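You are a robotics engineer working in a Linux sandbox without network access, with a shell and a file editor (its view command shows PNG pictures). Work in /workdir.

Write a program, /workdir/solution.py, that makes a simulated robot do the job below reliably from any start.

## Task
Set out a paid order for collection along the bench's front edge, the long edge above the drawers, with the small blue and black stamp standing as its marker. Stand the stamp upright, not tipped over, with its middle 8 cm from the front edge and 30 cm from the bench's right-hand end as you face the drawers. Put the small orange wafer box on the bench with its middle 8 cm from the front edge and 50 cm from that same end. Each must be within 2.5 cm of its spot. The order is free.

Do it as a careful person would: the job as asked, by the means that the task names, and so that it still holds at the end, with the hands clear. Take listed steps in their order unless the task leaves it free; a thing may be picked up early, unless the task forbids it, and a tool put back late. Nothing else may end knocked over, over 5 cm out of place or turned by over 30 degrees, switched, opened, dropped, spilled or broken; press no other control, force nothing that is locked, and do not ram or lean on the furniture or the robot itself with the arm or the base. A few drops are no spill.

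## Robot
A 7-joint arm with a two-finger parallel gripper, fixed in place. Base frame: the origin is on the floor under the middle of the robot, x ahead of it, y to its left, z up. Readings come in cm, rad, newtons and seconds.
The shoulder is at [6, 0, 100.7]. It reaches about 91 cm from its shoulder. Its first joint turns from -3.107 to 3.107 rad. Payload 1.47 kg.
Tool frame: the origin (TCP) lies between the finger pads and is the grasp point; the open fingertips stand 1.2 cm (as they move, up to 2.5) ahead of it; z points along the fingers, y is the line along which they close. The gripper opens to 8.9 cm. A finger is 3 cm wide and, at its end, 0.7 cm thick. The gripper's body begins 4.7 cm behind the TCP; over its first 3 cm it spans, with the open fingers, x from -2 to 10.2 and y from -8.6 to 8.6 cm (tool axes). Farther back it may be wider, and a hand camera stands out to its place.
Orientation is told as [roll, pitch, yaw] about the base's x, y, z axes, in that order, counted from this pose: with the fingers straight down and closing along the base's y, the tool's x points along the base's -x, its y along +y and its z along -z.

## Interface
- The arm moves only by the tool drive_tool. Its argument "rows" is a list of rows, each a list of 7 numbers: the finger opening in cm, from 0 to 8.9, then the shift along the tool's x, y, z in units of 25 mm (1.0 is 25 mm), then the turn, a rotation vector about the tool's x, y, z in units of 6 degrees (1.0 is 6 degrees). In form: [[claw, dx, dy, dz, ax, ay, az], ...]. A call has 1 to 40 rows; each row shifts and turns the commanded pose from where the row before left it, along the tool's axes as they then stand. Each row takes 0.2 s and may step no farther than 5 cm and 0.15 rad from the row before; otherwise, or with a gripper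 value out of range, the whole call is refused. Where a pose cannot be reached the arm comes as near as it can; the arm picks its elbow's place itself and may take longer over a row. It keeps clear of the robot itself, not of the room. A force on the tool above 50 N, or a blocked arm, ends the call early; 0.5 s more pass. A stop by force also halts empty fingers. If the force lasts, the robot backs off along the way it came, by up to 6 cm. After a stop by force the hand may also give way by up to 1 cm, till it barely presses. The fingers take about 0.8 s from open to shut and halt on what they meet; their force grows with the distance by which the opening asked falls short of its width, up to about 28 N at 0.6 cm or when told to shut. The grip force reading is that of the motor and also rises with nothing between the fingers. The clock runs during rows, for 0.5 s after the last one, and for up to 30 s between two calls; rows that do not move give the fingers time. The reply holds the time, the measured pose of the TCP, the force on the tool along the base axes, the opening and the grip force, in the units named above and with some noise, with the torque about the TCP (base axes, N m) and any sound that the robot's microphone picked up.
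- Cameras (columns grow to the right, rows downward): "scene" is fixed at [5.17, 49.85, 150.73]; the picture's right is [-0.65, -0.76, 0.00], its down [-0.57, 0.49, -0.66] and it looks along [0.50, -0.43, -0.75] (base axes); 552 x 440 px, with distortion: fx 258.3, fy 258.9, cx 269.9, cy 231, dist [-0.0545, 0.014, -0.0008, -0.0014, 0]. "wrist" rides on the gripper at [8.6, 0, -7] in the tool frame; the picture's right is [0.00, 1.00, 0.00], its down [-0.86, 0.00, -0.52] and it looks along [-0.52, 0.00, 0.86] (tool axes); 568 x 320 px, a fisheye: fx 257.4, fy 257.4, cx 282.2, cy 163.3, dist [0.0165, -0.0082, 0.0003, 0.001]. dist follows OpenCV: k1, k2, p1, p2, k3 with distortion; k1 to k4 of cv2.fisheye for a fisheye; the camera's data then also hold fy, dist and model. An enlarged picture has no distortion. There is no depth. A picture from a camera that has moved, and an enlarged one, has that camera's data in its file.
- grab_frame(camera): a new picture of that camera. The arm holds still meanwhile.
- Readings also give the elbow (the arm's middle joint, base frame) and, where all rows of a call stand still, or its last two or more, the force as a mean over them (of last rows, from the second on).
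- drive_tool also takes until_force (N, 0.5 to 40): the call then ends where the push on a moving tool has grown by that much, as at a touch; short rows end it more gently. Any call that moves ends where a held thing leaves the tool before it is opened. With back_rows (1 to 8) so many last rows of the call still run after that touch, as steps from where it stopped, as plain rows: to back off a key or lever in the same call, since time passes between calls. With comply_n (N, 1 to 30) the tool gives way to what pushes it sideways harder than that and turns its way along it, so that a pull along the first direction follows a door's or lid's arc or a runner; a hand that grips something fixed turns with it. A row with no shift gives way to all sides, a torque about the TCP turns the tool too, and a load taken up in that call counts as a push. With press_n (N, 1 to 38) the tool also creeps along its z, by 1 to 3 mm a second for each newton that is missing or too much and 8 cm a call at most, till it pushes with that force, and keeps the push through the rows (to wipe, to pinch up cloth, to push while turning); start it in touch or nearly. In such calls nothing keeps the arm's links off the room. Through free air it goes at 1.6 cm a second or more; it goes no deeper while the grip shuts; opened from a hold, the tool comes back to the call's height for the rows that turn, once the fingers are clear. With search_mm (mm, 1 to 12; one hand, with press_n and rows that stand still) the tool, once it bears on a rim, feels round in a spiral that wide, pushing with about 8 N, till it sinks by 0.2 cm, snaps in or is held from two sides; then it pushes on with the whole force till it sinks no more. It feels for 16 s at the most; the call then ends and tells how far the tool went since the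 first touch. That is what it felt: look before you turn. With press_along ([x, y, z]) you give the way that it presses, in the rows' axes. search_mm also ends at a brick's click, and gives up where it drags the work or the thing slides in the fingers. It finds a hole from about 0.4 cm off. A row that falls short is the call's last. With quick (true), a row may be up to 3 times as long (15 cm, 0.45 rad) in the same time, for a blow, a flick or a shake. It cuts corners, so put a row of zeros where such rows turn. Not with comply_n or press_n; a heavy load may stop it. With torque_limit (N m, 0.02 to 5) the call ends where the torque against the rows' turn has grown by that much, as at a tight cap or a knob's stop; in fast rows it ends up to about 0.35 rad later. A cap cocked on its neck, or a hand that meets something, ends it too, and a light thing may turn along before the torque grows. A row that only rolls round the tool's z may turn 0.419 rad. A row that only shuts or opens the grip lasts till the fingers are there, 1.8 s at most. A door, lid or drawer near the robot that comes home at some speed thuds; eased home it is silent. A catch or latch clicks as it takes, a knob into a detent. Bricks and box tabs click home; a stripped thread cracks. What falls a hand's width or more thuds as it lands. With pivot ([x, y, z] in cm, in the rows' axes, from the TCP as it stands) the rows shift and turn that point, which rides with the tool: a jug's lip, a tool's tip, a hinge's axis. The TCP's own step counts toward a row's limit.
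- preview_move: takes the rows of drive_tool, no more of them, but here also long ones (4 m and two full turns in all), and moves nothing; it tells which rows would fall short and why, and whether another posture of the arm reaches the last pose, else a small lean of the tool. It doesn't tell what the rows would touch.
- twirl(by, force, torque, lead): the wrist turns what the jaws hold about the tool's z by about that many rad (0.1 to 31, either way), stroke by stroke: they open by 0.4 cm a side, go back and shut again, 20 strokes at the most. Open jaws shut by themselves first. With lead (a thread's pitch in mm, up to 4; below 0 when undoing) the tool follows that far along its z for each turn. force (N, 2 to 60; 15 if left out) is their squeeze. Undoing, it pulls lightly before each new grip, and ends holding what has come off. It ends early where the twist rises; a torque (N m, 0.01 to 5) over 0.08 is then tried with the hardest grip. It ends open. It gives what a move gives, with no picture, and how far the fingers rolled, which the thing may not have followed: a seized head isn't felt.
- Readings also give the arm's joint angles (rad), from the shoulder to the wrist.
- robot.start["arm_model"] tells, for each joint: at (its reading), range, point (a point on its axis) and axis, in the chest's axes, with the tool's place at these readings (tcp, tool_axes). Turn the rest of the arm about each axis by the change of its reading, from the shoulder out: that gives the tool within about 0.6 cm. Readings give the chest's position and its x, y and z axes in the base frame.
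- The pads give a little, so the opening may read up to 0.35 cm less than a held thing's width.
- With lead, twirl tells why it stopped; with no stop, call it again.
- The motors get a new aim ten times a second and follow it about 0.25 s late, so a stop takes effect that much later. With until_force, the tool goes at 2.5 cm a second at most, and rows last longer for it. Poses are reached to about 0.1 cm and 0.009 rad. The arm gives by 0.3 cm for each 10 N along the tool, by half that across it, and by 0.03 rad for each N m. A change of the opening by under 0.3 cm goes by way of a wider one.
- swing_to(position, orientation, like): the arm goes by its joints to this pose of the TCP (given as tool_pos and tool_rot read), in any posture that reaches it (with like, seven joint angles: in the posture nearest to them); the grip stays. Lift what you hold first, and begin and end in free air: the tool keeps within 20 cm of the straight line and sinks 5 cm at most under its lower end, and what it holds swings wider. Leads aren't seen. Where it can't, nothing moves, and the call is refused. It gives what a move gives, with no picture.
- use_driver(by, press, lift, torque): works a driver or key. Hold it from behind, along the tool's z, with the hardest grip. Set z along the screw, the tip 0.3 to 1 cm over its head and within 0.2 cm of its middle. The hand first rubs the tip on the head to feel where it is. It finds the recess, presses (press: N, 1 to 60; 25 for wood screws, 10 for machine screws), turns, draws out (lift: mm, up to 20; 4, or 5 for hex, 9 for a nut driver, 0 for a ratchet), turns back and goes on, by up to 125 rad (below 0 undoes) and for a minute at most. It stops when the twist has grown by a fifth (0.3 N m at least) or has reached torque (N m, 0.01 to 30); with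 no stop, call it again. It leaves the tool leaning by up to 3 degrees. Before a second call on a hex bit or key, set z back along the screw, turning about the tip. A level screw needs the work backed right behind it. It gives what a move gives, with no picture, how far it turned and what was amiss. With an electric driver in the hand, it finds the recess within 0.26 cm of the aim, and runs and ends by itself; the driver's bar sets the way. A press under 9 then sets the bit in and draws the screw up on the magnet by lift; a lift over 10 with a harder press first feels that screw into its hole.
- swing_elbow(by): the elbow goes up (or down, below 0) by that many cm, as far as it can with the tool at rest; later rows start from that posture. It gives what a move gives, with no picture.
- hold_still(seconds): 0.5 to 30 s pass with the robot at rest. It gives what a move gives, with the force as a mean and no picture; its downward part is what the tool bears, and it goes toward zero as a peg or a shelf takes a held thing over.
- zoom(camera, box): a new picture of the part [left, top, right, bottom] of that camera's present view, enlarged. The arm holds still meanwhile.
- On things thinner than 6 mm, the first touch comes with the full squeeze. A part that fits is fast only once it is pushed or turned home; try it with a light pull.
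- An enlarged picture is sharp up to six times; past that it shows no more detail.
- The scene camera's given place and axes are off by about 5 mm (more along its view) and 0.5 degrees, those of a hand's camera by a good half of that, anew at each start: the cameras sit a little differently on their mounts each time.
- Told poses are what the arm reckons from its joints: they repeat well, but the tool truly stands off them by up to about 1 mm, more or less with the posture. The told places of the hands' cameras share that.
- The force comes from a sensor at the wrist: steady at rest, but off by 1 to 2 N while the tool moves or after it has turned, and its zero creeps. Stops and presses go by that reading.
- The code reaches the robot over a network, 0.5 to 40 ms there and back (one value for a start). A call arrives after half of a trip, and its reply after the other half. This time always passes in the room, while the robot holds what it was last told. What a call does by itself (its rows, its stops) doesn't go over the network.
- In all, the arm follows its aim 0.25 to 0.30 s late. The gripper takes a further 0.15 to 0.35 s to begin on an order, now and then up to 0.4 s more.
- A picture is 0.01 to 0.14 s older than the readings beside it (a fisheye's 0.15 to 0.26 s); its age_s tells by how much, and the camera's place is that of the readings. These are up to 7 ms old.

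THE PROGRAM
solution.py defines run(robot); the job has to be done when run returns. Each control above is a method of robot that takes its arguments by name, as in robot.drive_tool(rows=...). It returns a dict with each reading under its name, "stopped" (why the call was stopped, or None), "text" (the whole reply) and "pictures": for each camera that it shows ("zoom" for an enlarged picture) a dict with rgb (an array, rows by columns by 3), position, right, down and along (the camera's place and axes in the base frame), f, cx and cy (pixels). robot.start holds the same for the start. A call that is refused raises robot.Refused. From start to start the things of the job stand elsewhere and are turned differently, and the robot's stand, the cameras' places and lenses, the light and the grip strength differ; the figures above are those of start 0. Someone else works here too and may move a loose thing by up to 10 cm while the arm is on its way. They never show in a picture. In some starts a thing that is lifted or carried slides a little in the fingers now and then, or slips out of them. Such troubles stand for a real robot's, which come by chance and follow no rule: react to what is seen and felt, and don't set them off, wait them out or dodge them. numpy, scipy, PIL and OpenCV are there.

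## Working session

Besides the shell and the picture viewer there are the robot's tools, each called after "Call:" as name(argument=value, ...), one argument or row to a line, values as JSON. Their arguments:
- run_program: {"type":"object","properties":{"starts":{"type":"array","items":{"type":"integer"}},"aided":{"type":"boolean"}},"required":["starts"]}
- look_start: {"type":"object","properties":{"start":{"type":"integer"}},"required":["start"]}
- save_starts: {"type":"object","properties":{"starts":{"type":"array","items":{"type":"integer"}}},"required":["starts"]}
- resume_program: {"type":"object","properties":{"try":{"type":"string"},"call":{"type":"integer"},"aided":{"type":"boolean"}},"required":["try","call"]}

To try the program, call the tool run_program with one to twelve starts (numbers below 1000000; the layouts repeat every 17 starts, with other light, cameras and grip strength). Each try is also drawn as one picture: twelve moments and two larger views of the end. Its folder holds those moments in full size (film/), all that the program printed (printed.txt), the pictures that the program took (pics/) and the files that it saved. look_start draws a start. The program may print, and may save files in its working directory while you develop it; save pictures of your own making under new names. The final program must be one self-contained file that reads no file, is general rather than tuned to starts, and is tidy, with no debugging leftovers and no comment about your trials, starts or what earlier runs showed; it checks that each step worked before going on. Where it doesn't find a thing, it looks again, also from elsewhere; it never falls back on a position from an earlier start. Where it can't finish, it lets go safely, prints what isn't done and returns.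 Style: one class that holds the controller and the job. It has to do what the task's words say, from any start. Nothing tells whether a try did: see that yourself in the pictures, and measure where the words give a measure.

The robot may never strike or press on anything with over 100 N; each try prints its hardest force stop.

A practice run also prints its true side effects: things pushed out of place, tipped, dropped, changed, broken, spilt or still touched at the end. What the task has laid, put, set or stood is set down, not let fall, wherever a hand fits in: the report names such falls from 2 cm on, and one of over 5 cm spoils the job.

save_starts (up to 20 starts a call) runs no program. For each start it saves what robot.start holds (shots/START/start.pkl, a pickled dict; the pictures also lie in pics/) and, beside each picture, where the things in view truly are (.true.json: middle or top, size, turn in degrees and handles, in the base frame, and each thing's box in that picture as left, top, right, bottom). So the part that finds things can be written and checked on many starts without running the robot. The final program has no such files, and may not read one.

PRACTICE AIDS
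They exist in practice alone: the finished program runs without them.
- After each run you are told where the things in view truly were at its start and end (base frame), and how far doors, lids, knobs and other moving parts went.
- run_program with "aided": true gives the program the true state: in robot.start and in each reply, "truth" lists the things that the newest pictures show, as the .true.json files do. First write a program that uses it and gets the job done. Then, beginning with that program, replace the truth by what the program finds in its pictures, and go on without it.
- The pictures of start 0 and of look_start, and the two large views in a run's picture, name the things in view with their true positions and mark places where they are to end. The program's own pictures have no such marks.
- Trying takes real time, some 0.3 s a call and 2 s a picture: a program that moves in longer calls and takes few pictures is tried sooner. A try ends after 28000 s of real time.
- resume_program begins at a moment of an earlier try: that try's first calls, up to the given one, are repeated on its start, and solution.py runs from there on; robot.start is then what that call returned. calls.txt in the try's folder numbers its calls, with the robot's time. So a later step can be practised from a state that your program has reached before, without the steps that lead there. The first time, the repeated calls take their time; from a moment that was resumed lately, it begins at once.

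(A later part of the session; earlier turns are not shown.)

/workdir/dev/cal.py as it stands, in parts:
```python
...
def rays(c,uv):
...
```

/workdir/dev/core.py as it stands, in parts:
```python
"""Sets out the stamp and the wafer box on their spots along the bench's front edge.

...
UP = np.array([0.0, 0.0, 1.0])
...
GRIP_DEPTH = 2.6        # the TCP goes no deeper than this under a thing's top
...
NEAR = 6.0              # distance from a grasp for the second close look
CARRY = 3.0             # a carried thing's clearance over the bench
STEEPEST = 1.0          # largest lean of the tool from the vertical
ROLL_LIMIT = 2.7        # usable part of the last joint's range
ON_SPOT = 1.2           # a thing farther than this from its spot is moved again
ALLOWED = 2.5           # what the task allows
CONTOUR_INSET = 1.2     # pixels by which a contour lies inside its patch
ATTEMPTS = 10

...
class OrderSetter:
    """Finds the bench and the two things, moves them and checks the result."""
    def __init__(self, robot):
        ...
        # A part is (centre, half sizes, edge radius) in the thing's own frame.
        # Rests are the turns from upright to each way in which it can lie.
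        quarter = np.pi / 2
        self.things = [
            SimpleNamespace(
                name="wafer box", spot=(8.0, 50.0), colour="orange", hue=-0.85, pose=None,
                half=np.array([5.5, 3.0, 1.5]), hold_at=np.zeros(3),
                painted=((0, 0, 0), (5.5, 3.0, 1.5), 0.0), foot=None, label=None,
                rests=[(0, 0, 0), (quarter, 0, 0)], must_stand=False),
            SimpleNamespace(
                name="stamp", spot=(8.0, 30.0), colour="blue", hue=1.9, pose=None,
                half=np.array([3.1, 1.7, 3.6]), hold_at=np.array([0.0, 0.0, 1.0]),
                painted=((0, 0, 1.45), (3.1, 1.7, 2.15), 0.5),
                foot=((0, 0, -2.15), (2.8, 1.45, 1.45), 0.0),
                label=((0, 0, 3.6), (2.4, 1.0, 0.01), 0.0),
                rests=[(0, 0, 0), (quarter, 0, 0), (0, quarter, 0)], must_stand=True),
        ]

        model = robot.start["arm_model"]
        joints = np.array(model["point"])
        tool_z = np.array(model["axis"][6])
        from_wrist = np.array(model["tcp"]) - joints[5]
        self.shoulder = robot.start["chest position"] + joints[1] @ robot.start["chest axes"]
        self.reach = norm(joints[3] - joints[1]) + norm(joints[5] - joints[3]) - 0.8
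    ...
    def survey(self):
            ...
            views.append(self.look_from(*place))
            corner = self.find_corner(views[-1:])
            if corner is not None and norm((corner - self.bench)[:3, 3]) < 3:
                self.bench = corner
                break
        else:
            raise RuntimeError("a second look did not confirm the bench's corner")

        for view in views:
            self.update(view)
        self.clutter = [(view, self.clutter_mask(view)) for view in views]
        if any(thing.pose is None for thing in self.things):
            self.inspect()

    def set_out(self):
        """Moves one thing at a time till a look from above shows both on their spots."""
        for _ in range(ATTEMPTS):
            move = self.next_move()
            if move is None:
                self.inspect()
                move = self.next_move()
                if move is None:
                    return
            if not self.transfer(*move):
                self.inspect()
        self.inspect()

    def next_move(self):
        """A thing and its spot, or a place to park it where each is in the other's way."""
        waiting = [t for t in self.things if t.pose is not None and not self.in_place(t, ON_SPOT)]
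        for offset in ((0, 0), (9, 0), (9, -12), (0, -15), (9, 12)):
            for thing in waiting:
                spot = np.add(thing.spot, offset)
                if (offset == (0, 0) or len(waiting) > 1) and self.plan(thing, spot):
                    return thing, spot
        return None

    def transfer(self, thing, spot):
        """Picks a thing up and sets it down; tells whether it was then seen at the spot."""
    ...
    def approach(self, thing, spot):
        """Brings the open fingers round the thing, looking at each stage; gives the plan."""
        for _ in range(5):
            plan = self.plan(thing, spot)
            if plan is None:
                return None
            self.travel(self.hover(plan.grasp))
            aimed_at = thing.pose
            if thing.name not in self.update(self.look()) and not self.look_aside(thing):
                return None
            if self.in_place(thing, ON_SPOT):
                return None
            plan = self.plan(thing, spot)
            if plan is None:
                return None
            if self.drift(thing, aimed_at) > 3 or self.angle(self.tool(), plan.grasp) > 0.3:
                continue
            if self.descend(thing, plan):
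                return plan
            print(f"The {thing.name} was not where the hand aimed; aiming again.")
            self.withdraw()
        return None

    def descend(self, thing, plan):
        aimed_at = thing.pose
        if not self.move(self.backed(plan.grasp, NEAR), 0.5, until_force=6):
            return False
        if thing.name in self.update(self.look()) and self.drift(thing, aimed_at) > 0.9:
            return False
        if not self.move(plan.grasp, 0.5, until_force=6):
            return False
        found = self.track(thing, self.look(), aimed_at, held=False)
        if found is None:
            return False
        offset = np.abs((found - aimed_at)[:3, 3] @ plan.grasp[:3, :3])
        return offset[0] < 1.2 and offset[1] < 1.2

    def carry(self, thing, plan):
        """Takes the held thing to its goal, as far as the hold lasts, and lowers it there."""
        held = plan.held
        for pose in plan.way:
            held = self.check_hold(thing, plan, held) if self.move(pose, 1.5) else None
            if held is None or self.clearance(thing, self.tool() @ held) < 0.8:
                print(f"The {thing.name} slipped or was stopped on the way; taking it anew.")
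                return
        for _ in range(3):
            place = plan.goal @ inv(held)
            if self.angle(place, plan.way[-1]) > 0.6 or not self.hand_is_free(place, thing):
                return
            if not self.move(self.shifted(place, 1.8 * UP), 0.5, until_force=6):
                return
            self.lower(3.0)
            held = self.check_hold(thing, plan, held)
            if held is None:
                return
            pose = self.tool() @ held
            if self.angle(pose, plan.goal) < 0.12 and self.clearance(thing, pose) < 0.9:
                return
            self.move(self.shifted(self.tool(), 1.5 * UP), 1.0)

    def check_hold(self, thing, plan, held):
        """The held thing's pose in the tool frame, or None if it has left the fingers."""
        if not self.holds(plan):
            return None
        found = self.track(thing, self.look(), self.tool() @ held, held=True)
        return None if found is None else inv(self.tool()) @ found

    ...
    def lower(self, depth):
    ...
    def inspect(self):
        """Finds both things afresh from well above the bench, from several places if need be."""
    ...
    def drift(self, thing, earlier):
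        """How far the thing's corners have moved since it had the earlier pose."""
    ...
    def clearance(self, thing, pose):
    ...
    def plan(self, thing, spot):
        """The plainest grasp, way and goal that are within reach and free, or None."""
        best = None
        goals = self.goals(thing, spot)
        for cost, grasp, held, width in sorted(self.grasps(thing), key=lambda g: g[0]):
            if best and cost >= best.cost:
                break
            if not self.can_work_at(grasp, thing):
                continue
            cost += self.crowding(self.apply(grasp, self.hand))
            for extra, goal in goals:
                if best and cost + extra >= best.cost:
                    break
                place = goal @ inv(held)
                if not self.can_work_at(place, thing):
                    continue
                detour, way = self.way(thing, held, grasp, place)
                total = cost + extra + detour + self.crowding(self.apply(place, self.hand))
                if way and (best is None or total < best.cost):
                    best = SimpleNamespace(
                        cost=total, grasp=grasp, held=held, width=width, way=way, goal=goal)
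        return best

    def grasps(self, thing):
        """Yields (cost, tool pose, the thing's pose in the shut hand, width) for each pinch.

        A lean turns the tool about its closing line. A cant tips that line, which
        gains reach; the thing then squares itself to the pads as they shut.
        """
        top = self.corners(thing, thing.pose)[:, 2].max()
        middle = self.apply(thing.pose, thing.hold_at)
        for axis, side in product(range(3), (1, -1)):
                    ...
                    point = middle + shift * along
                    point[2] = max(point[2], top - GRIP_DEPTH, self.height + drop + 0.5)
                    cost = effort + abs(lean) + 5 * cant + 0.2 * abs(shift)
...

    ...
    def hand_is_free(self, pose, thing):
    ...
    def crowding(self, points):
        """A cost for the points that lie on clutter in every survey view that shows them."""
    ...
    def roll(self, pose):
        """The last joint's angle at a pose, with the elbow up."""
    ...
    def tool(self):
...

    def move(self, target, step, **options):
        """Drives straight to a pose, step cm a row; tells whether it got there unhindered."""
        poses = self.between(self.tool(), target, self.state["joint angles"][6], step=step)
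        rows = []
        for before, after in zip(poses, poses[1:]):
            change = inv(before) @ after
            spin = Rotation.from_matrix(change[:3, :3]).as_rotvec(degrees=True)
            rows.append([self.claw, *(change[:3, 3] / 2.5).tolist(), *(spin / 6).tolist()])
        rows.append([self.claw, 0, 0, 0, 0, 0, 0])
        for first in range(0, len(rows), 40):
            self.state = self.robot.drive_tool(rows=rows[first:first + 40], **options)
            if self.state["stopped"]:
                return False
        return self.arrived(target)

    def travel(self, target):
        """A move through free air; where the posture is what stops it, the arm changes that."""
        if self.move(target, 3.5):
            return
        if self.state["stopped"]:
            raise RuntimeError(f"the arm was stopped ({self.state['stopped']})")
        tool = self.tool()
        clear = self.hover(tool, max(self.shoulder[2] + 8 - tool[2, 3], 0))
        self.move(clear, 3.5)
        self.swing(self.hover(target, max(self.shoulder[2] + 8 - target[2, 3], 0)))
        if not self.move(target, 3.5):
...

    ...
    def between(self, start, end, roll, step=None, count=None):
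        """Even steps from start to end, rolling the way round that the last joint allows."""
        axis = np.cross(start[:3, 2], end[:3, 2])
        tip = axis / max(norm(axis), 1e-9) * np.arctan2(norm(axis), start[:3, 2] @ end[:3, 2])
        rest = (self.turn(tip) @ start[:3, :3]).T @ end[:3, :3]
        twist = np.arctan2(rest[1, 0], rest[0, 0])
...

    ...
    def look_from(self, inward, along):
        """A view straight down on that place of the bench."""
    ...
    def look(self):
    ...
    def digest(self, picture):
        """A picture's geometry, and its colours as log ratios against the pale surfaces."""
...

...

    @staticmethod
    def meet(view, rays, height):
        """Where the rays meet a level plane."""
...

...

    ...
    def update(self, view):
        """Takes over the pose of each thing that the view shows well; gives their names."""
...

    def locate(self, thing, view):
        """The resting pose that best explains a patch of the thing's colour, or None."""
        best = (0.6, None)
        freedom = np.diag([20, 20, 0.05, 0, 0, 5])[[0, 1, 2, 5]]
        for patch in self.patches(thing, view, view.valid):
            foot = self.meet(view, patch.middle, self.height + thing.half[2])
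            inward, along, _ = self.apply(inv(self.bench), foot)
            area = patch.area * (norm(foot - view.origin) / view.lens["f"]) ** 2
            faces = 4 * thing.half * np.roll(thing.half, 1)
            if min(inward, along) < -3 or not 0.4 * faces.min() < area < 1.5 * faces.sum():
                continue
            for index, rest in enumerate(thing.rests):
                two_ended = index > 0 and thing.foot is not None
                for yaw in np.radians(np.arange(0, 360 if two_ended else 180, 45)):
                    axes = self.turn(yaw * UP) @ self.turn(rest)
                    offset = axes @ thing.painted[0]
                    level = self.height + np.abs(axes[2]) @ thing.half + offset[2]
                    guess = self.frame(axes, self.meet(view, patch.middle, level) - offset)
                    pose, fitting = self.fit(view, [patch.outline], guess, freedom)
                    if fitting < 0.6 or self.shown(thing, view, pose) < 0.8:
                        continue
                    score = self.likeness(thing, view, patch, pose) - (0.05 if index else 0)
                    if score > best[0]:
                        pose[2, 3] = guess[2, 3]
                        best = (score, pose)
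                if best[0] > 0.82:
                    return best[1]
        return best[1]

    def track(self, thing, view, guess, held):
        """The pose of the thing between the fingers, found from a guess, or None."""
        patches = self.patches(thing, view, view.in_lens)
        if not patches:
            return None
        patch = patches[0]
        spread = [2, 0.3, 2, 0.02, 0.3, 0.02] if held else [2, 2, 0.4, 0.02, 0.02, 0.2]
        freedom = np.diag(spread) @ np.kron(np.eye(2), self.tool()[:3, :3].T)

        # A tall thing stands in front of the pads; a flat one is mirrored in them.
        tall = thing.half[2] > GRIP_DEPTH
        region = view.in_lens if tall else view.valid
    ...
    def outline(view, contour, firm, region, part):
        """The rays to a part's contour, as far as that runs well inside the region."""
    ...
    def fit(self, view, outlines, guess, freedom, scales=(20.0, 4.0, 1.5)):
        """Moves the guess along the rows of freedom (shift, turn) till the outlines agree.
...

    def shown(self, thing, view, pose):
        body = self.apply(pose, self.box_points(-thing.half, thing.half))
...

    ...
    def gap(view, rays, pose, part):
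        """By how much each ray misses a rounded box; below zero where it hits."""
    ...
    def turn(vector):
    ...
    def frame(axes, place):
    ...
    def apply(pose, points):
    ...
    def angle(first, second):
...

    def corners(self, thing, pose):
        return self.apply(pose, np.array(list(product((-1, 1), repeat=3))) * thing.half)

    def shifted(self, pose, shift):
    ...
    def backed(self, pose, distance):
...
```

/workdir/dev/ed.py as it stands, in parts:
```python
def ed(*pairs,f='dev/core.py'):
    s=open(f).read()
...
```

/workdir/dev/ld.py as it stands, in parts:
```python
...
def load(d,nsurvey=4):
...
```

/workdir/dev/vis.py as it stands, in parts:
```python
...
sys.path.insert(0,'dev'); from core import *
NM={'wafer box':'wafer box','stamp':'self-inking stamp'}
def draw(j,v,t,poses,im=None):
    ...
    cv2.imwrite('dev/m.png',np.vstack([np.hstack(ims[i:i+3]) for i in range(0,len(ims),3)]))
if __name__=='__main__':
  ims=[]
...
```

View /workdir/dev/m.png

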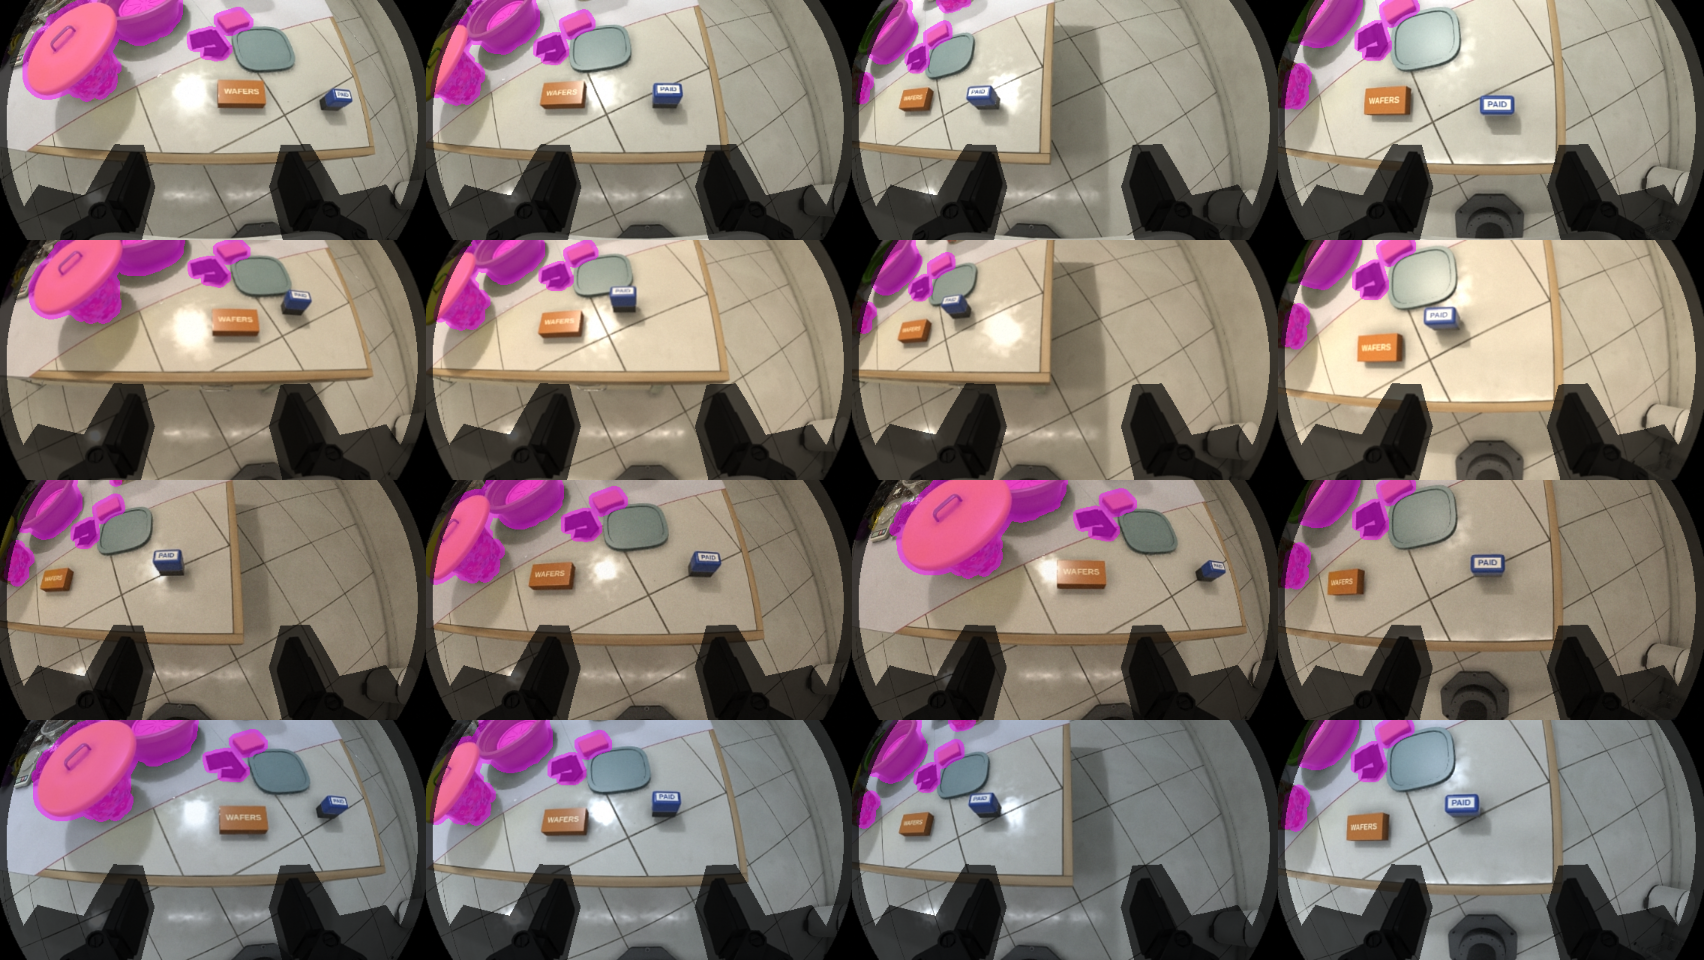

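```bash
cd /workdir && cat > /tmp/e.py <<'E'
import sys; sys.path.insert(0,'dev'); from ed import ed
def blk(a,b):
    s=open('dev/core.py').read(); return s[s.index(a):s.index(b)]
ed((blk('    def locate(','    @staticmethod\n    def contours('),'''    def locate(self, thing, view):
        """The resting pose that best explains a patch of the thing's colour, or None."""
        for patch in self.patches(thing, view, view.valid):
            below = self.meet(view, patch.middle, self.height + thing.half[2])
            inward, along, _ = self.apply(inv(self.bench), below)
            area = patch.area * (norm(below - view.origin) / view.lens["f"]) ** 2
            faces = 4 * thing.half * np.roll(thing.half, 1)
            if (min(inward, along) < -3 or patch.whole < 0.7
                    or not 0.4 * faces.min() < area < 1.5 * faces.sum()):
                continue
            pose = self.best_fit(thing, view, patch, self.resting_guesses(thing, view, patch),
                                 np.diag([20, 20, 0.05, 0, 0, 5])[[0, 1, 2, 5]])
            if pose is not None and self.shown(thing, view, pose) > 0.8:
                return self.shifted(pose, -self.clearance(thing, pose) * UP)
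        return None

    def resting_guesses(self, thing, view, patch):
        """Yields (doubt, pose) for the ways in which the thing may rest under the patch."""
        for index, rest in enumerate(thing.rests):
            two_ended = index > 0 and thing.foot is not None
            for yaw in np.radians(np.arange(0, 360 if two_ended else 180, 45)):
                axes = self.turn(yaw * UP) @ self.turn(rest)
                offset = axes @ thing.painted[0]
                level = self.height + np.abs(axes[2]) @ thing.half + offset[2]
                place = self.meet(view, patch.middle, level) - offset
                yield 0.05 if index else 0.0, self.frame(axes, place)

    def track(self, thing, view, guess, held):
        """The pose of the thing between the fingers, found from a guess, or None.

        A held thing may have slid along the pads and turned about the closing line.
        """
        # A tall thing stands in front of the pads; a flat one is mirrored in them.
        region = view.in_lens if thing.half[2] > GRIP_DEPTH else view.valid
        axes = self.tool()[:3, :3]
        freedom = np.diag([2, 0.3 if held else 2, 2]) @ np.hstack([axes.T, np.zeros((3, 3))])
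        turns = np.radians(np.arange(-48, 49, 4)) if held else [0.0]
        guesses = [(0.15 * abs(turn), self.frame(self.turn(turn * axes[:, 1]) @ guess[:3, :3],
                                                 guess[:3, 3])) for turn in turns]
        for patch in self.patches(thing, view, region):
            return self.best_fit(thing, view, patch, guesses, freedom)
        return None

    def best_fit(self, thing, view, patch, guesses, freedom):
        """Fits each guess to the patch's outline; gives the one most like the picture, or None."""
        best = (0.55, None)
        for doubt, guess in guesses:
            pose, fitting = self.fit(thing, view, patch, guess, freedom)
            score = self.likeness(thing, view, patch, pose) - doubt if fitting > 0.5 else 0
            if score > best[0]:
                best = (score, pose)
        return best[1]

    def patches(self, thing, view, region):
        """Yields the largest patches of the thing's colour in that region of the view.

        An outline is firm where the colour ends sharply on its convex side.
        Elsewhere a glare or the print may have cut into it.
        """
        square = np.ones((5, 5), np.uint8)
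        colour = np.float32(view.colours[thing.colour])
        mask = (colour > 1) & region
        in_hue = np.abs(np.arctan2(view.blue, view.red) - thing.hue) < 0.2
        sharp = cv2.morphologyEx(colour, cv2.MORPH_GRADIENT, square) > 0.55
        inner = cv2.erode(np.uint8(region), np.ones((7, 7), np.uint8), borderValue=0) > 0
        darkness = np.clip(-4 * (view.light + 0.55), -1, 1) * view.valid
        _, pieces = cv2.connectedComponents(np.uint8(mask))
        closed = cv2.morphologyEx(np.uint8(mask), cv2.MORPH_CLOSE, square)
        contours, _ = cv2.findContours(closed, cv2.RETR_EXTERNAL, cv2.CHAIN_APPROX_NONE)
        for contour in sorted(contours, key=cv2.contourArea, reverse=True)[:5]:
            hull = cv2.fillConvexPoly(np.zeros(mask.shape, np.uint8), cv2.convexHull(contour), 1)
            own = hull > 0
            if np.count_nonzero(mask & own) < 80 or in_hue[mask & own].mean() < 0.5:
                continue
            firm = sharp & (cv2.distanceTransform(hull, cv2.DIST_L2, 3) < 3.5)
            points = contour[inner[contour[:, 0, 1], contour[:, 0, 0]], 0]
            u, v = points[::1 + len(points) // 160].T
            if firm[v, u].sum() < 12:
                continue
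            paint = pieces == np.argmax(np.bincount(pieces[mask & own]))
            left, top, wide, high = cv2.boundingRect(contour)
            pad = max(wide, high)
            window = np.s_[max(top - pad, 0):top + high + pad:1 + pad // 70,
                           max(left - pad, 0):left + wide + pad:1 + pad // 70]
            yield SimpleNamespace(
                area=own.sum(), middle=view.rays[own].mean(axis=0),
                whole=len(points) / len(contour), outline=np.float64(view.rays[v, u]),
                firm=firm[v, u], rays=view.rays[window],
                for_paint=np.select([paint, own | ~region | (colour > 0.35)], [1, 0], -1)[window],
                for_label=np.select([paint, own], [-1, 1], 0)[window],
                for_foot=np.where(paint, -1, darkness)[window])

'''),
(blk('    @staticmethod\n    def contours(','    def shown('),'''    def fit(self, thing, view, patch, guess, freedom):
        """Moves the guess along the rows of freedom (shift, turn) till the outlines agree.

        Points that lie far off count ever less. Gives the pose and the share of the
        firm points that lie on the model's outline.
        """
        def posed(amounts):
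            change = amounts @ freedom
            return self.frame(self.turn(change[3:]) @ guess[:3, :3], guess[:3, 3] + change[:3])

        def errors(amounts):
            pose = posed(amounts)
            scale = view.lens["f"] / norm(self.apply(pose, thing.painted[0]) - view.origin)
            error = scale * self.gap(view, patch.outline, pose, thing.painted) + CONTOUR_INSET
            return np.where(patch.firm, error, np.maximum(error, 0))

        def residuals(amounts, pixels):
            error = errors(amounts) / pixels
            return np.concatenate([np.sign(error) * np.sqrt(np.log1p(error ** 2)), amounts])

        amounts = np.zeros(len(freedom))
        for pixels in (20.0, 4.0, 1.5):
            amounts = least_squares(residuals, amounts, args=(pixels,), method="lm",
                                    ftol=1e-3, max_nfev=120).x
        return posed(amounts), np.mean(np.abs(errors(amounts)[patch.firm]) < 3)

    def likeness(self, thing, view, patch, pose):
        """The pixels that speak for the model's parts less those against, per painted pixel."""
        def covers(part):
            return self.gap(view, patch.rays, pose, part) < 0

        eye_height = self.apply(inv(pose), view.origin)[2]
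        painted = covers(thing.painted)
        votes = patch.for_paint * painted
        if thing.foot:
            from_above = eye_height > thing.foot[0][2] + thing.foot[1][2]
            votes = np.where(covers(thing.foot) & ~(painted & from_above), patch.for_foot, votes)
        if thing.label and eye_height > thing.label[0][2]:
            votes = np.where(covers(thing.label), patch.for_label, votes)
        return votes.sum() / max(np.count_nonzero(patch.for_paint > 0), 1)

'''))
E
python /tmp/e.py && cat > dev/trk2.py <<'E'
import sys; sys.path.insert(0,'dev'); from ld import *
NM={'wafer box':'wafer box','stamp':'self-inking stamp'}
def ov(j,v,t,p,txt,crop=True):
    im=np.uint8(np.clip(v.lens['rgb'][:,:,::-1]*1.3,0,255))
    if p is not None:
        for part,c in ((t.painted,(0,255,255)),(t.foot,(0,255,0)),(t.label,(0,0,255))):
            if part: cv2.drawContours(im,cv2.findContours(np.uint8(j.gap(v,v.rays,p,part)<0),0,1)[0],-1,c,1)
    im=im[90:,164:404].copy() if crop else im
    cv2.putText(im,txt,(2,12),0,0.42,(0,0,255),1); return im
def sheet(ims,n):
    while len(ims)%n: ims.append(ims[0]*0)
    cv2.imwrite('dev/m.png',np.vstack([np.hstack(ims[i:i+n]) for i in range(0,len(ims),n)]))
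if __name__=='__main__':
  ims=[]
  for d in sys.argv[2:]:
    j,L=load(d,0); held=None
    for i,e in enumerate(L):
        if 'track' not in e: continue
        t=[t for t in j.things if t.name==e['poses'][-1][0]][0]
        if sys.argv[1] not in t.name: continue
        j.state=e['st']; v=j.digest(e['pic']); g,h=e['track']
        if h: g=j.tool()@held
        else: held=inv(j.tool())@g
        t0=time.time(); p=j.track(t,v,g,h); t0=time.time()-t0
        if h and p is not None: held=inv(j.tool())@p
        tilt=None if p is None else round(np.degrees(np.arccos(min(1,p[2,2]))))
        if h: ims.append(ov(j,v,t,p,f'{d[-3:]}:{i} tilt {tilt} z {None if p is None else round(p[2,3],1)} {t0:.1f}s'))
  sheet(ims[:28],7)
E
python dev/trk2.py stamp runs/005_start10{5,8,6,7,2}
```

```text
(no output)
```

View /workdir/dev/m.png

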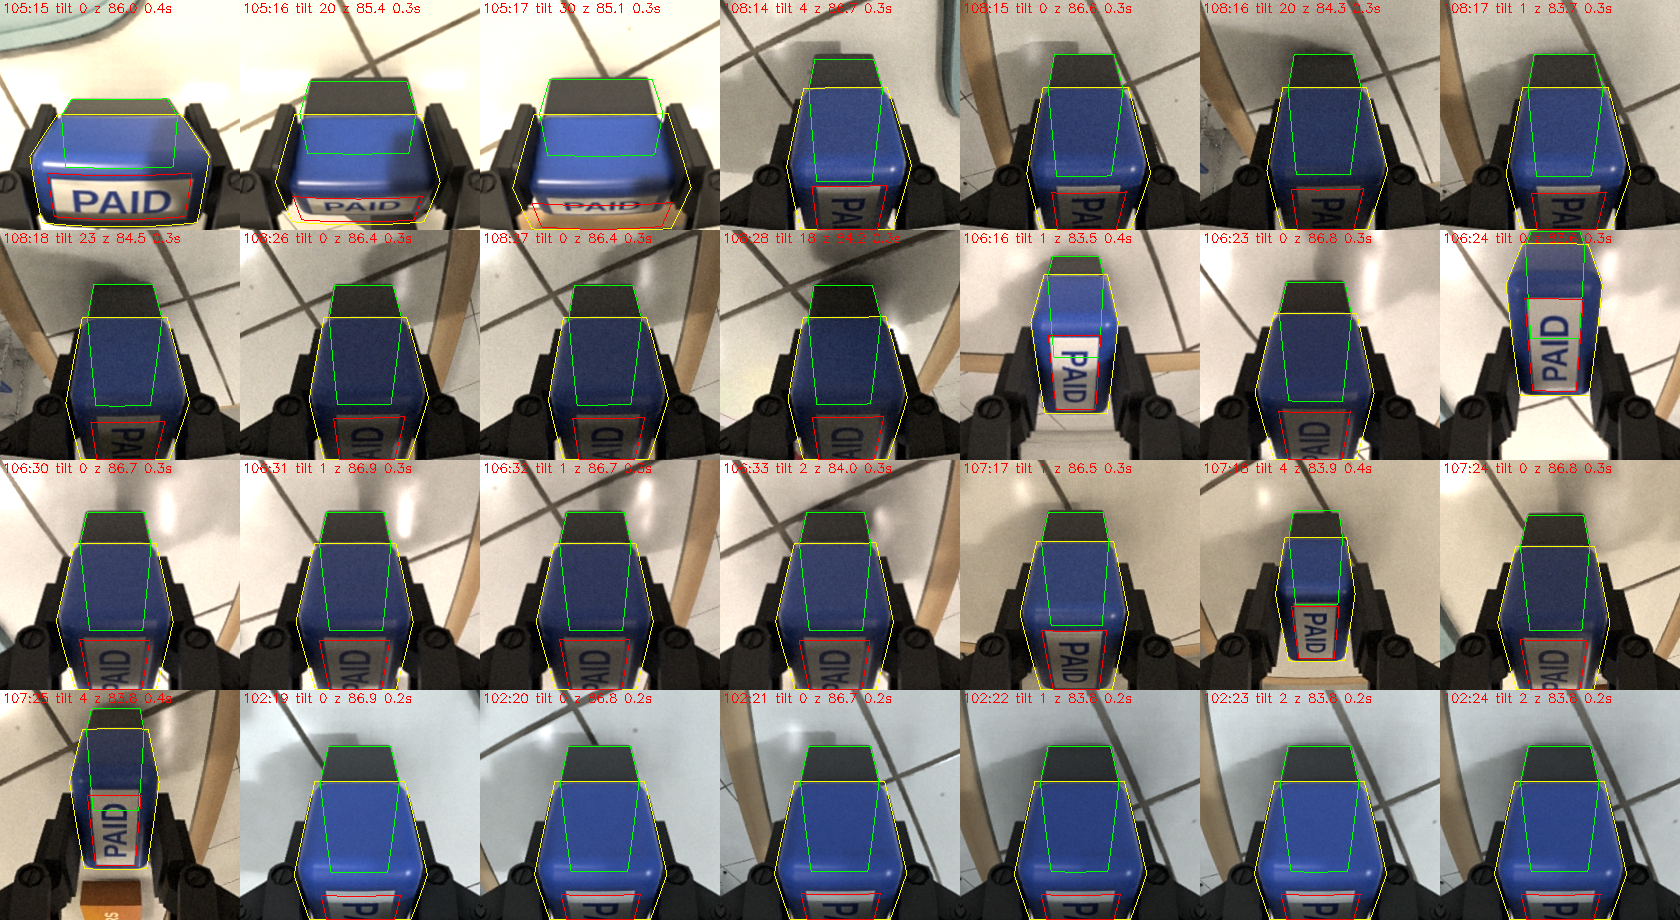

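```bash
cd /workdir && cat > /tmp/t.py <<'E'
import sys; sys.path.insert(0,'dev'); from trk2 import *
ims=[]
for d,i in (('105',17),('108',27),('107',25)):
    j,L=load('runs/005_start'+d,0); e=L[i]; j.state=e['st']; v=j.digest(e['pic']); t=j.things[1]
    rgb=cv2.GaussianBlur(np.float32(e['pic']['rgb']),(0,0),0.8)
    c=v.colours['blue']; lin=(np.exp(v.blue)-np.exp(np.maximum(v.red,0)))*np.exp(v.light)
    a=np.uint8(np.clip(rgb[:,:,::-1]*2,0,255)); cv2.drawContours(a,cv2.findContours(np.uint8(v.valid),1,1)[0],-1,(255,0,255),1)
    pa=next(j.patches(t,v,v.in_lens)); r,cc,_=j.pixels(v,v.origin+pa.outline)
    for y,x,f in zip(r,cc,pa.firm): cv2.circle(a,(int(x),int(y)),1,(0,255,0) if f else (0,0,255),-1)
    b=cv2.applyColorMap(np.uint8(np.clip(c/4*255,0,255)),cv2.COLORMAP_JET)
    g=cv2.applyColorMap(np.uint8(np.clip(lin/0.25*255,0,255)),cv2.COLORMAP_JET)
    ims+= [cv2.resize(x[100:,144:424],None,fx=1.6,fy=1.6) for x in (a,b,g)]
sheet(ims,3)
E
python /tmp/t.py
```

```text
(no output)
```

View /workdir/dev/m.png

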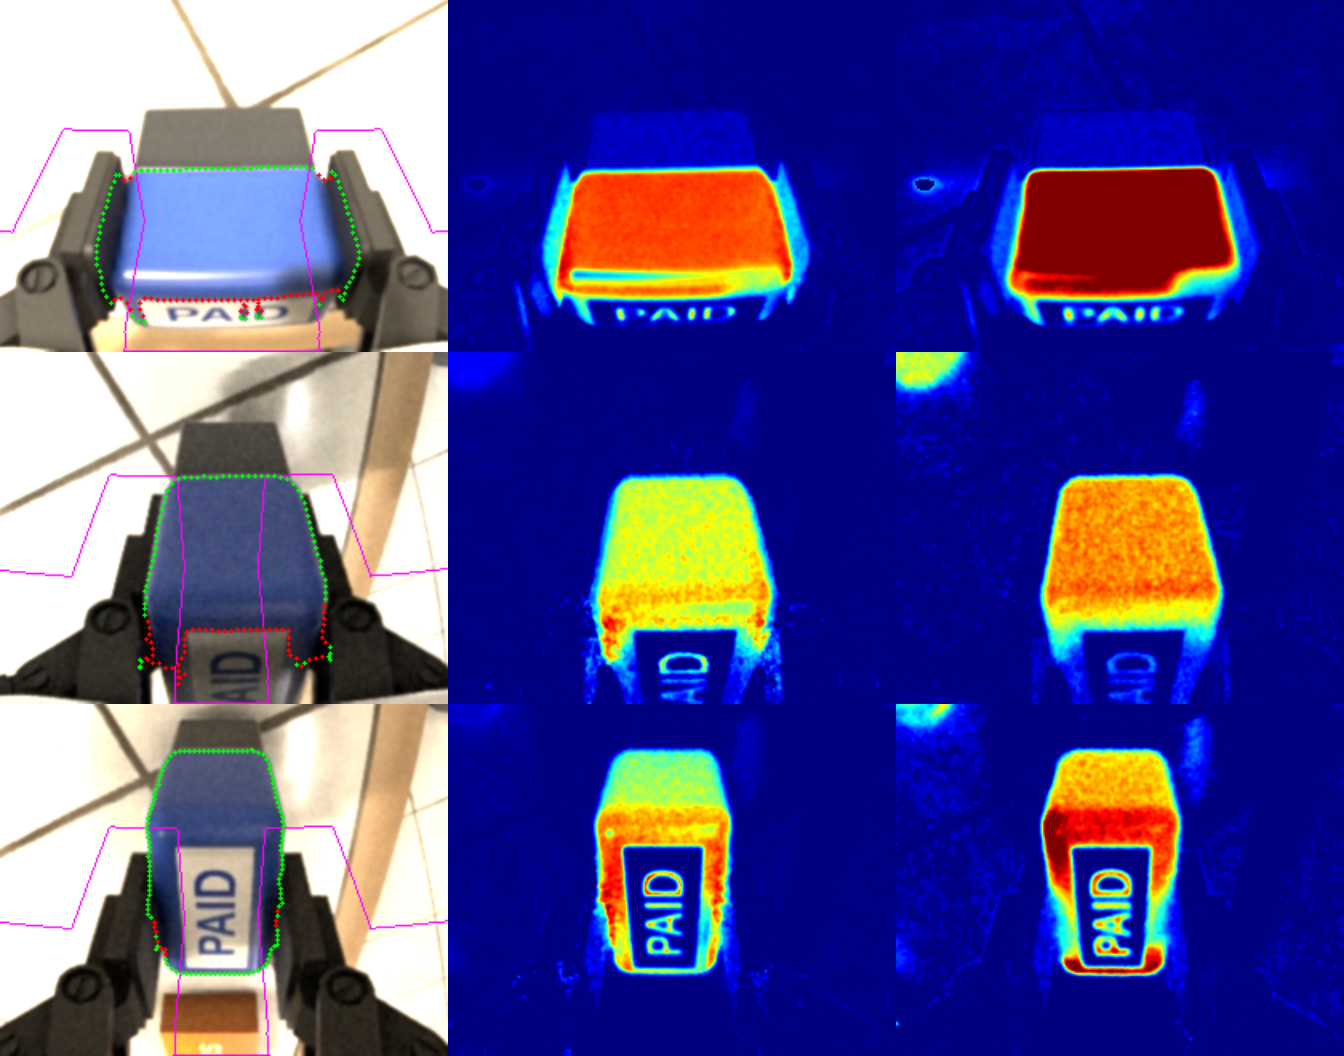

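```bash
cd /workdir && cat > /tmp/e.py <<'E'
import sys; sys.path.insert(0,'dev'); from ed import ed
def blk(a,b):
    s=open('dev/core.py').read(); return s[s.index(a):s.index(b)]
ed(('''        mask = (colour > 1) & region
''','''        mask = (colour > 1) & region
        if not mask.any():
            return
        mask &= view.valid | (colour > 0.6 * np.median(colour[mask]))    # no sheen on the pads
'''),
('''        for view in views:
            self.update(view)
''','''        views.append(self.look_from(16, 46))
        for view in views:
            self.update(view)
'''),
('''            if not self.transfer(*move):
                self.inspect()
''','''            thing, spot = move
            if not self.transfer(thing, spot):
                thing.setbacks += 1
                self.inspect()
'''),
('''        for offset in ((0, 0), (9, 0)''','''        waiting.sort(key=lambda thing: thing.setbacks // 3)
        for offset in ((0, 0), (9, 0)'''),
('rests=[(0, 0, 0), (quarter, 0, 0)], must_stand=False),','rests=[(0, 0, 0), (quarter, 0, 0)], must_stand=False, setbacks=0, tried=[]),'),
('rests=[(0, 0, 0), (quarter, 0, 0), (0, quarter, 0)], must_stand=True),','rests=[(0, 0, 0), (quarter, 0, 0), (0, quarter, 0)], must_stand=True,\n                setbacks=0, tried=[]),'),
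('''            if self.descend(thing, plan):
''','''            thing.tried.append(plan.grasp)
            if self.descend(thing, plan):
'''),
('''            cost += self.crowding(self.apply(grasp, self.hand))
''','''            cost += self.crowding(self.apply(grasp, self.hand))
            cost += 0.3 * max(sum(self.angle(grasp, old) < 0.2 for old in thing.tried) - 1, 0)
'''),
(blk('    def descend(','    def check_hold('),'''    def descend(self, thing, plan):
        """Goes down to the grasp in two stages; tells whether the thing stayed where it was."""
        aimed_at = thing.pose
        if not self.move(self.backed(plan.grasp, NEAR), 0.5, until_force=6):
            return False
        if thing.name not in self.update(self.look()) or self.drift(thing, aimed_at) > 0.9:
            return False
        if not self.move(plan.grasp, 0.5, until_force=6):
            return False
        found = self.track(thing, self.look(), aimed_at, held=False)
        if found is None:
            return False
        offset = (found - aimed_at)[:3, 3]
        if norm(offset[:2]) > 1.3 or abs(offset[2]) > 1.8:
            return False

        # The thing still rests on the bench, so this closest look also gives the top's height.
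        self.height = self.bench[2, 3] = self.height + offset[2]
        return True

    def carry(self, thing, plan):
        """Takes the held thing to its goal, or as far as the hold lasts, and sets it down."""
        held, goal = plan.held, plan.goal
        for pose in plan.way:
            arrived = self.move(pose, 1.5)
            held = self.check_hold(thing, plan, held)
            if held is None:
                print(f"The {thing.name} is no longer seen to be held; taking it anew.")
                return
            if not arrived or self.clearance(thing, self.tool() @ held) < TOUCHING:
                print(f"The {thing.name} slipped or was stopped on the way; setting it down.")
                goal = self.levelled(self.tool() @ held)
                break
        self.set_down(thing, plan, held, self.shifted(goal, -self.clearance(thing, goal) * UP))

    def set_down(self, thing, plan, held, goal):
        """Lowers the thing by feel till it is seen to bear squarely on the bench."""
        for _ in range(3):
            pose, place = self.tool() @ held, goal @ inv(held)
            if self.angle(pose, goal) < 0.16 and self.clearance(thing, pose) < TOUCHING:
                return
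            if not self.hand_is_free(self.shifted(place, 0.5 * UP), thing):
                return
            self.move(self.shifted(place, 1.5 * UP), 0.5, until_force=6)
            self.lower(3.0)
            held = self.check_hold(thing, plan, held)
            if held is None:
                return

'''),
('''    def corners(self, thing, pose):''','''    def levelled(self, pose):
        """The pose turned by the least that brings one of its axes upright."""
        axis = pose[:3, np.argmax(np.abs(pose[2, :3]))]
        tip = self.tipping(axis * np.sign(axis[2]), UP)
        return self.frame(self.turn(tip) @ pose[:3, :3], pose[:3, 3])

    def corners(self, thing, pose):'''),
('''    @staticmethod
    def frame(axes, place):''','''    @staticmethod
    def tipping(start, end):
        """The shortest turn from one direction to another, as a rotation vector."""
        axis = np.cross(start, end)
        return axis / max(norm(axis), 1e-9) * np.arctan2(norm(axis), start @ end)

    @staticmethod
    def frame(axes, place):'''),
('''        axis = np.cross(start[:3, 2], end[:3, 2])
        tip = axis / max(norm(axis), 1e-9) * np.arctan2(norm(axis), start[:3, 2] @ end[:3, 2])
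''','''        tip = self.tipping(start[:3, 2], end[:3, 2])
'''),
('''STEEPEST = 1.0 ''','''TOUCHING = 0.8          # a thing seen lower than this may bear on the bench
STEEPEST = 1.0 '''),
('ON_SPOT = 1.2 ','ON_SPOT = 1.3 '),('ATTEMPTS = 10','ATTEMPTS = 12'),
('self.height + drop + 0.5)','self.height + drop + 0.7)'),
(blk('    def move(','    def travel('),'''    def move(self, target, step, **options):
        """Drives straight to a pose, step cm a row; tells whether it got there unhindered.

        A tool that starts in touch stands off its commanded pose; a second go makes up for that.
        """
        for _ in range(2):
            rows = self.rows(target, step)
            for first in range(0, len(rows), 40):
                self.state = self.robot.drive_tool(rows=rows[first:first + 40], **options)
                if self.state["stopped"]:
                    return False
            if self.arrived(target) or norm((self.tool() - target)[:3, 3]) > 2:
                break
        return self.arrived(target)

    def rows(self, target, step):
        poses = self.between(self.tool(), target, self.state["joint angles"][6], step=step)
        rows = []
        for before, after in zip(poses, poses[1:]):
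            change = inv(before) @ after
            spin = Rotation.from_matrix(change[:3, :3]).as_rotvec(degrees=True)
            rows.append([self.claw, *(change[:3, 3] / 2.5).tolist(), *(spin / 6).tolist()])
        return rows + [[self.claw, 0, 0, 0, 0, 0, 0]]

'''))
E
python /tmp/e.py && python dev/off.py 'runs/003_*' | tail -26 | cut -c1-170;  python dev/trk2.py '' runs/005_start10{5,7,4}
```

```text
('stamp', 'after', False) 0 / 12 mean  max  t 0.0 ['1', '10', '12', '13', '16', '2', '3', '4', '5', '6', '7', '8']
('stamp', 'after', True) 12 / 12 mean [-0.02 -0.06  0.06 -0.    0.  ] max [0.45 0.72 0.81 0.61 0.  ] t 0.28 []
('stamp', 'around', True) 12 / 12 mean [-0.04  0.07 -0.12  0.    0.  ] max [0.41 0.62 0.63 0.   0.  ] t 0.02 []
('stamp', 'down', True) 12 / 12 mean [-0.03 -0.03  0.04  0.11  1.9 ] max [0.34 0.52 0.52 2.03 4.71] t 0.31 []
('stamp', 'final', False) 12 / 12 mean [ 0.14 -0.01  0.06  0.46  0.  ] max [0.71 0.52 0.81 1.44 0.  ] t 0.35 []
('stamp', 'hover', False) 0 / 15 mean  max  t 0.0 ['1', '10', '10', '10', '12', '13', '16', '2', '3', '4', '4', '5', '6', '7', '8']
('stamp', 'hover', True) 12 / 12 mean [ 0.05 -0.05  0.06 -0.02  0.  ] max [0.39 0.55 0.81 0.53 0.  ] t 0.27 []
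('stamp', 'lifted', True) 12 / 12 mean [-0.03  0.04 -0.03  0.05  1.76] max [0.38 0.59 0.51 0.58 4.  ] t 0.3 []
('stamp', 'near', False) 0 / 14 mean  max  t 0.0 ['1', '10', '10', '12', '13', '16', '2', '3', '4', '4', '5', '6', '7', '8']
('stamp', 'near', True) 12 / 12 mean [ 0.04 -0.02  0.06 -0.17  0.  ] max [0.35 0.66 0.81 0.74 0.  ] t 0.33 []
('stamp', 'over', True) 12 / 12 mean [-0.03 -0.   -0.    0.18  1.36] max [0.43 0.47 0.5  1.99 4.  ] t 0.32 []
('stamp', 'shut', True) 12 / 12 mean [-0.03  0.   -0.05  0.01  3.31] max [0.41 0.45 0.51 0.23 4.11] t 0.3 []
('stamp', 'survey', False) 36 / 36 mean [ 0.01  0.2   0.06 -0.13  0.  ] max [0.65 0.85 0.81 2.62 0.  ] t 0.29 []
('wafer box', 'after', False) 12 / 12 mean [-0.05 -0.05  0.06 -0.29  0.  ] max [0.6  1.08 0.81 0.77 0.  ] t 0.13 []
('wafer box', 'after', True) 12 / 12 mean [-0.05  0.02  0.06 -0.2   0.  ] max [0.43 0.65 0.81 0.61 0.  ] t 0.16 []
('wafer box', 'around', True) 12 / 12 mean [-0.05  0.04  0.02  0.    0.  ] max [0.37 0.49 0.5  0.   0.  ] t 0.01 []
('wafer box', 'down', True) 12 / 12 mean [-0.06  0.08 -0.03 -0.06  0.04] max [0.43 0.5  0.5  0.29 0.87] t 0.29 []
('wafer box', 'final', False) 12 / 12 mean [0.04 0.13 0.06 0.03 0.  ] max [0.69 0.49 0.81 1.08 0.  ] t 0.12 []
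('wafer box', 'hover', False) 10 / 12 mean [-0.11  0.2   0.06  0.46  0.  ] max [0.83 1.26 0.81 1.19 0.  ] t 0.12 ['16', '4']
('wafer box', 'hover', True) 15 / 15 mean [ 0.05  0.04  0.11 -0.3   0.  ] max [0.27 0.69 0.81 0.81 0.  ] t 0.17 []
('wafer box', 'lifted', True) 12 / 12 mean [-0.03  0.1  -0.04 -0.07  0.08] max [0.39 0.54 0.49 0.52 0.51] t 0.27 []
('wafer box', 'near', False) 0 / 12 mean  max  t 0.0 ['1', '10', '12', '13', '16', '2', '3', '4', '5', '6', '7', '8']
('wafer box', 'near', True) 14 / 14 mean [-0.26 -0.09  0.09 -0.25  0.  ] max [3.3  3.33 0.81 3.36 0.  ] t 0.14 []
('wafer box', 'over', True) 12 / 12 mean [-0.08  0.07 -0.03  0.    0.04] max [0.44 0.45 0.48 0.4  0.7 ] t 0.27 []
('wafer box', 'shut', True) 12 / 12 mean [-0.04  0.08 -0.04  0.07  0.13] max [0.4  0.48 0.5  0.29 0.45] t 0.26 []
('wafer box', 'survey', False) 33 / 36 mean [ 0.07  0.13  0.09 -0.02  0.  ] max [0.89 0.69 0.81 1.91 0.  ] t 0.12 ['12', '16', '16']
```

View /workdir/dev/m.png

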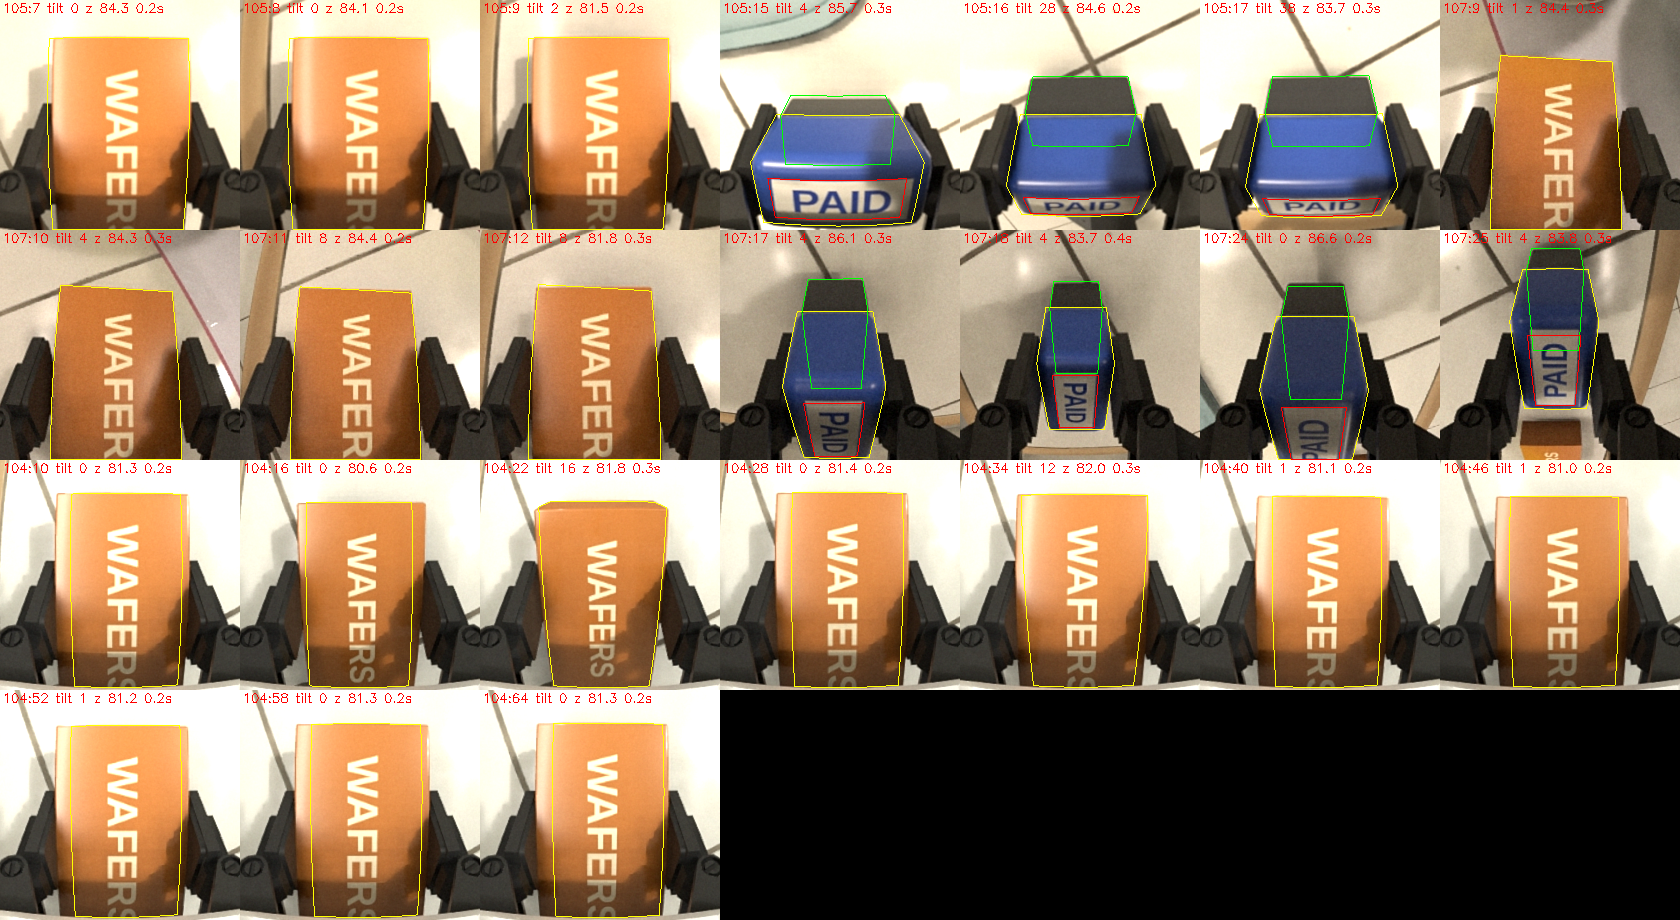

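```bash
cd /workdir && cat > /tmp/t.py <<'E'
import sys; sys.path.insert(0,'dev'); from trk2 import *
ims=[]
for s in range(20):
    st=pickle.load(open(f'shots/{s}/start.pkl','rb')); j=OrderSetter(SimpleNamespace(start=st)); p=st['pictures']['wrist']; v=j.digest(p); T=j.tool()
    r=v.rays[319,284]@T[:3,:3]; print(s,j.apply(inv(T),v.origin),p['f'],p['cy'],np.degrees(np.arctan2(-r[0],r[2])).round(1),end=' | ')
    im=p['rgb'][285:,:,::-1].copy(); cv2.putText(im,f'{s} {np.degrees(np.arctan2(-r[0],r[2])):.1f}',(2,12),0,0.42,(0,0,255),1); ims.append(im)
for d in sorted(glob.glob('runs/005*')):
    j,L=load(d,0); e=L[6]; j.state=e['st']; p=e['pic']; v=j.digest(p); T=j.tool()
    r=v.rays[319,284]@T[:3,:3]
    im=p['rgb'][285:,:,::-1].copy(); cv2.putText(im,f'{d[-3:]} {np.degrees(np.arctan2(-r[0],r[2])):.1f}',(2,12),0,0.42,(0,0,255),1); ims.append(im)
sheet(ims,3)
E
python /tmp/t.py
```

```text
0 [ 8.64 -0.01 -7.03] 257.4 163.3 65.7 | 1 [ 8.6   0.   -7.02] 257.4 163.3 65.6 | 2 [ 8.59 -0.02 -7.04] 257.4 163.3 65.6 | 3 [ 8.65 -0.   -7.03] 257.4 163.3 65.6 | 4 [ 8.64 -0.03 -7.05] 257.4 163.3 65.6 | 5 [ 8.59  0.02 -7.02] 257.4 163.3 65.6 | 6 [ 8.59 -0.01 -7.06] 257.4 163.3 65.6 | 7 [ 8.6  -0.02 -7.04] 257.4 163.3 65.6 | 8 [ 8.59  0.03 -7.03] 257.4 163.3 65.7 | 9 [ 8.63  0.04 -7.07] 257.4 163.3 65.7 | 10 [ 8.64 -0.01 -7.04] 257.4 163.3 65.6 | 11 [ 8.62 -0.   -7.05] 257.4 163.3 65.6 | 12 [ 8.65 -0.   -7.01] 257.4 163.3 65.6 | 13 [ 8.6  -0.03 -7.07] 257.4 163.3 65.6 | 14 [ 8.63  0.   -7.03] 257.4 163.3 65.6 | 15 [ 8.6   0.03 -7.01] 257.4 163.3 65.6 | 16 [ 8.64 -0.01 -7.01] 257.4 163.3 65.7 | 17 [ 8.63  0.   -7.03] 257.4 163.3 65.6 | 18 [ 8.62  0.01 -7.05] 257.4 163.3 65.6 | 19 [ 8.64  0.01 -7.02] 257.4 163.3 65.7 | 
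```

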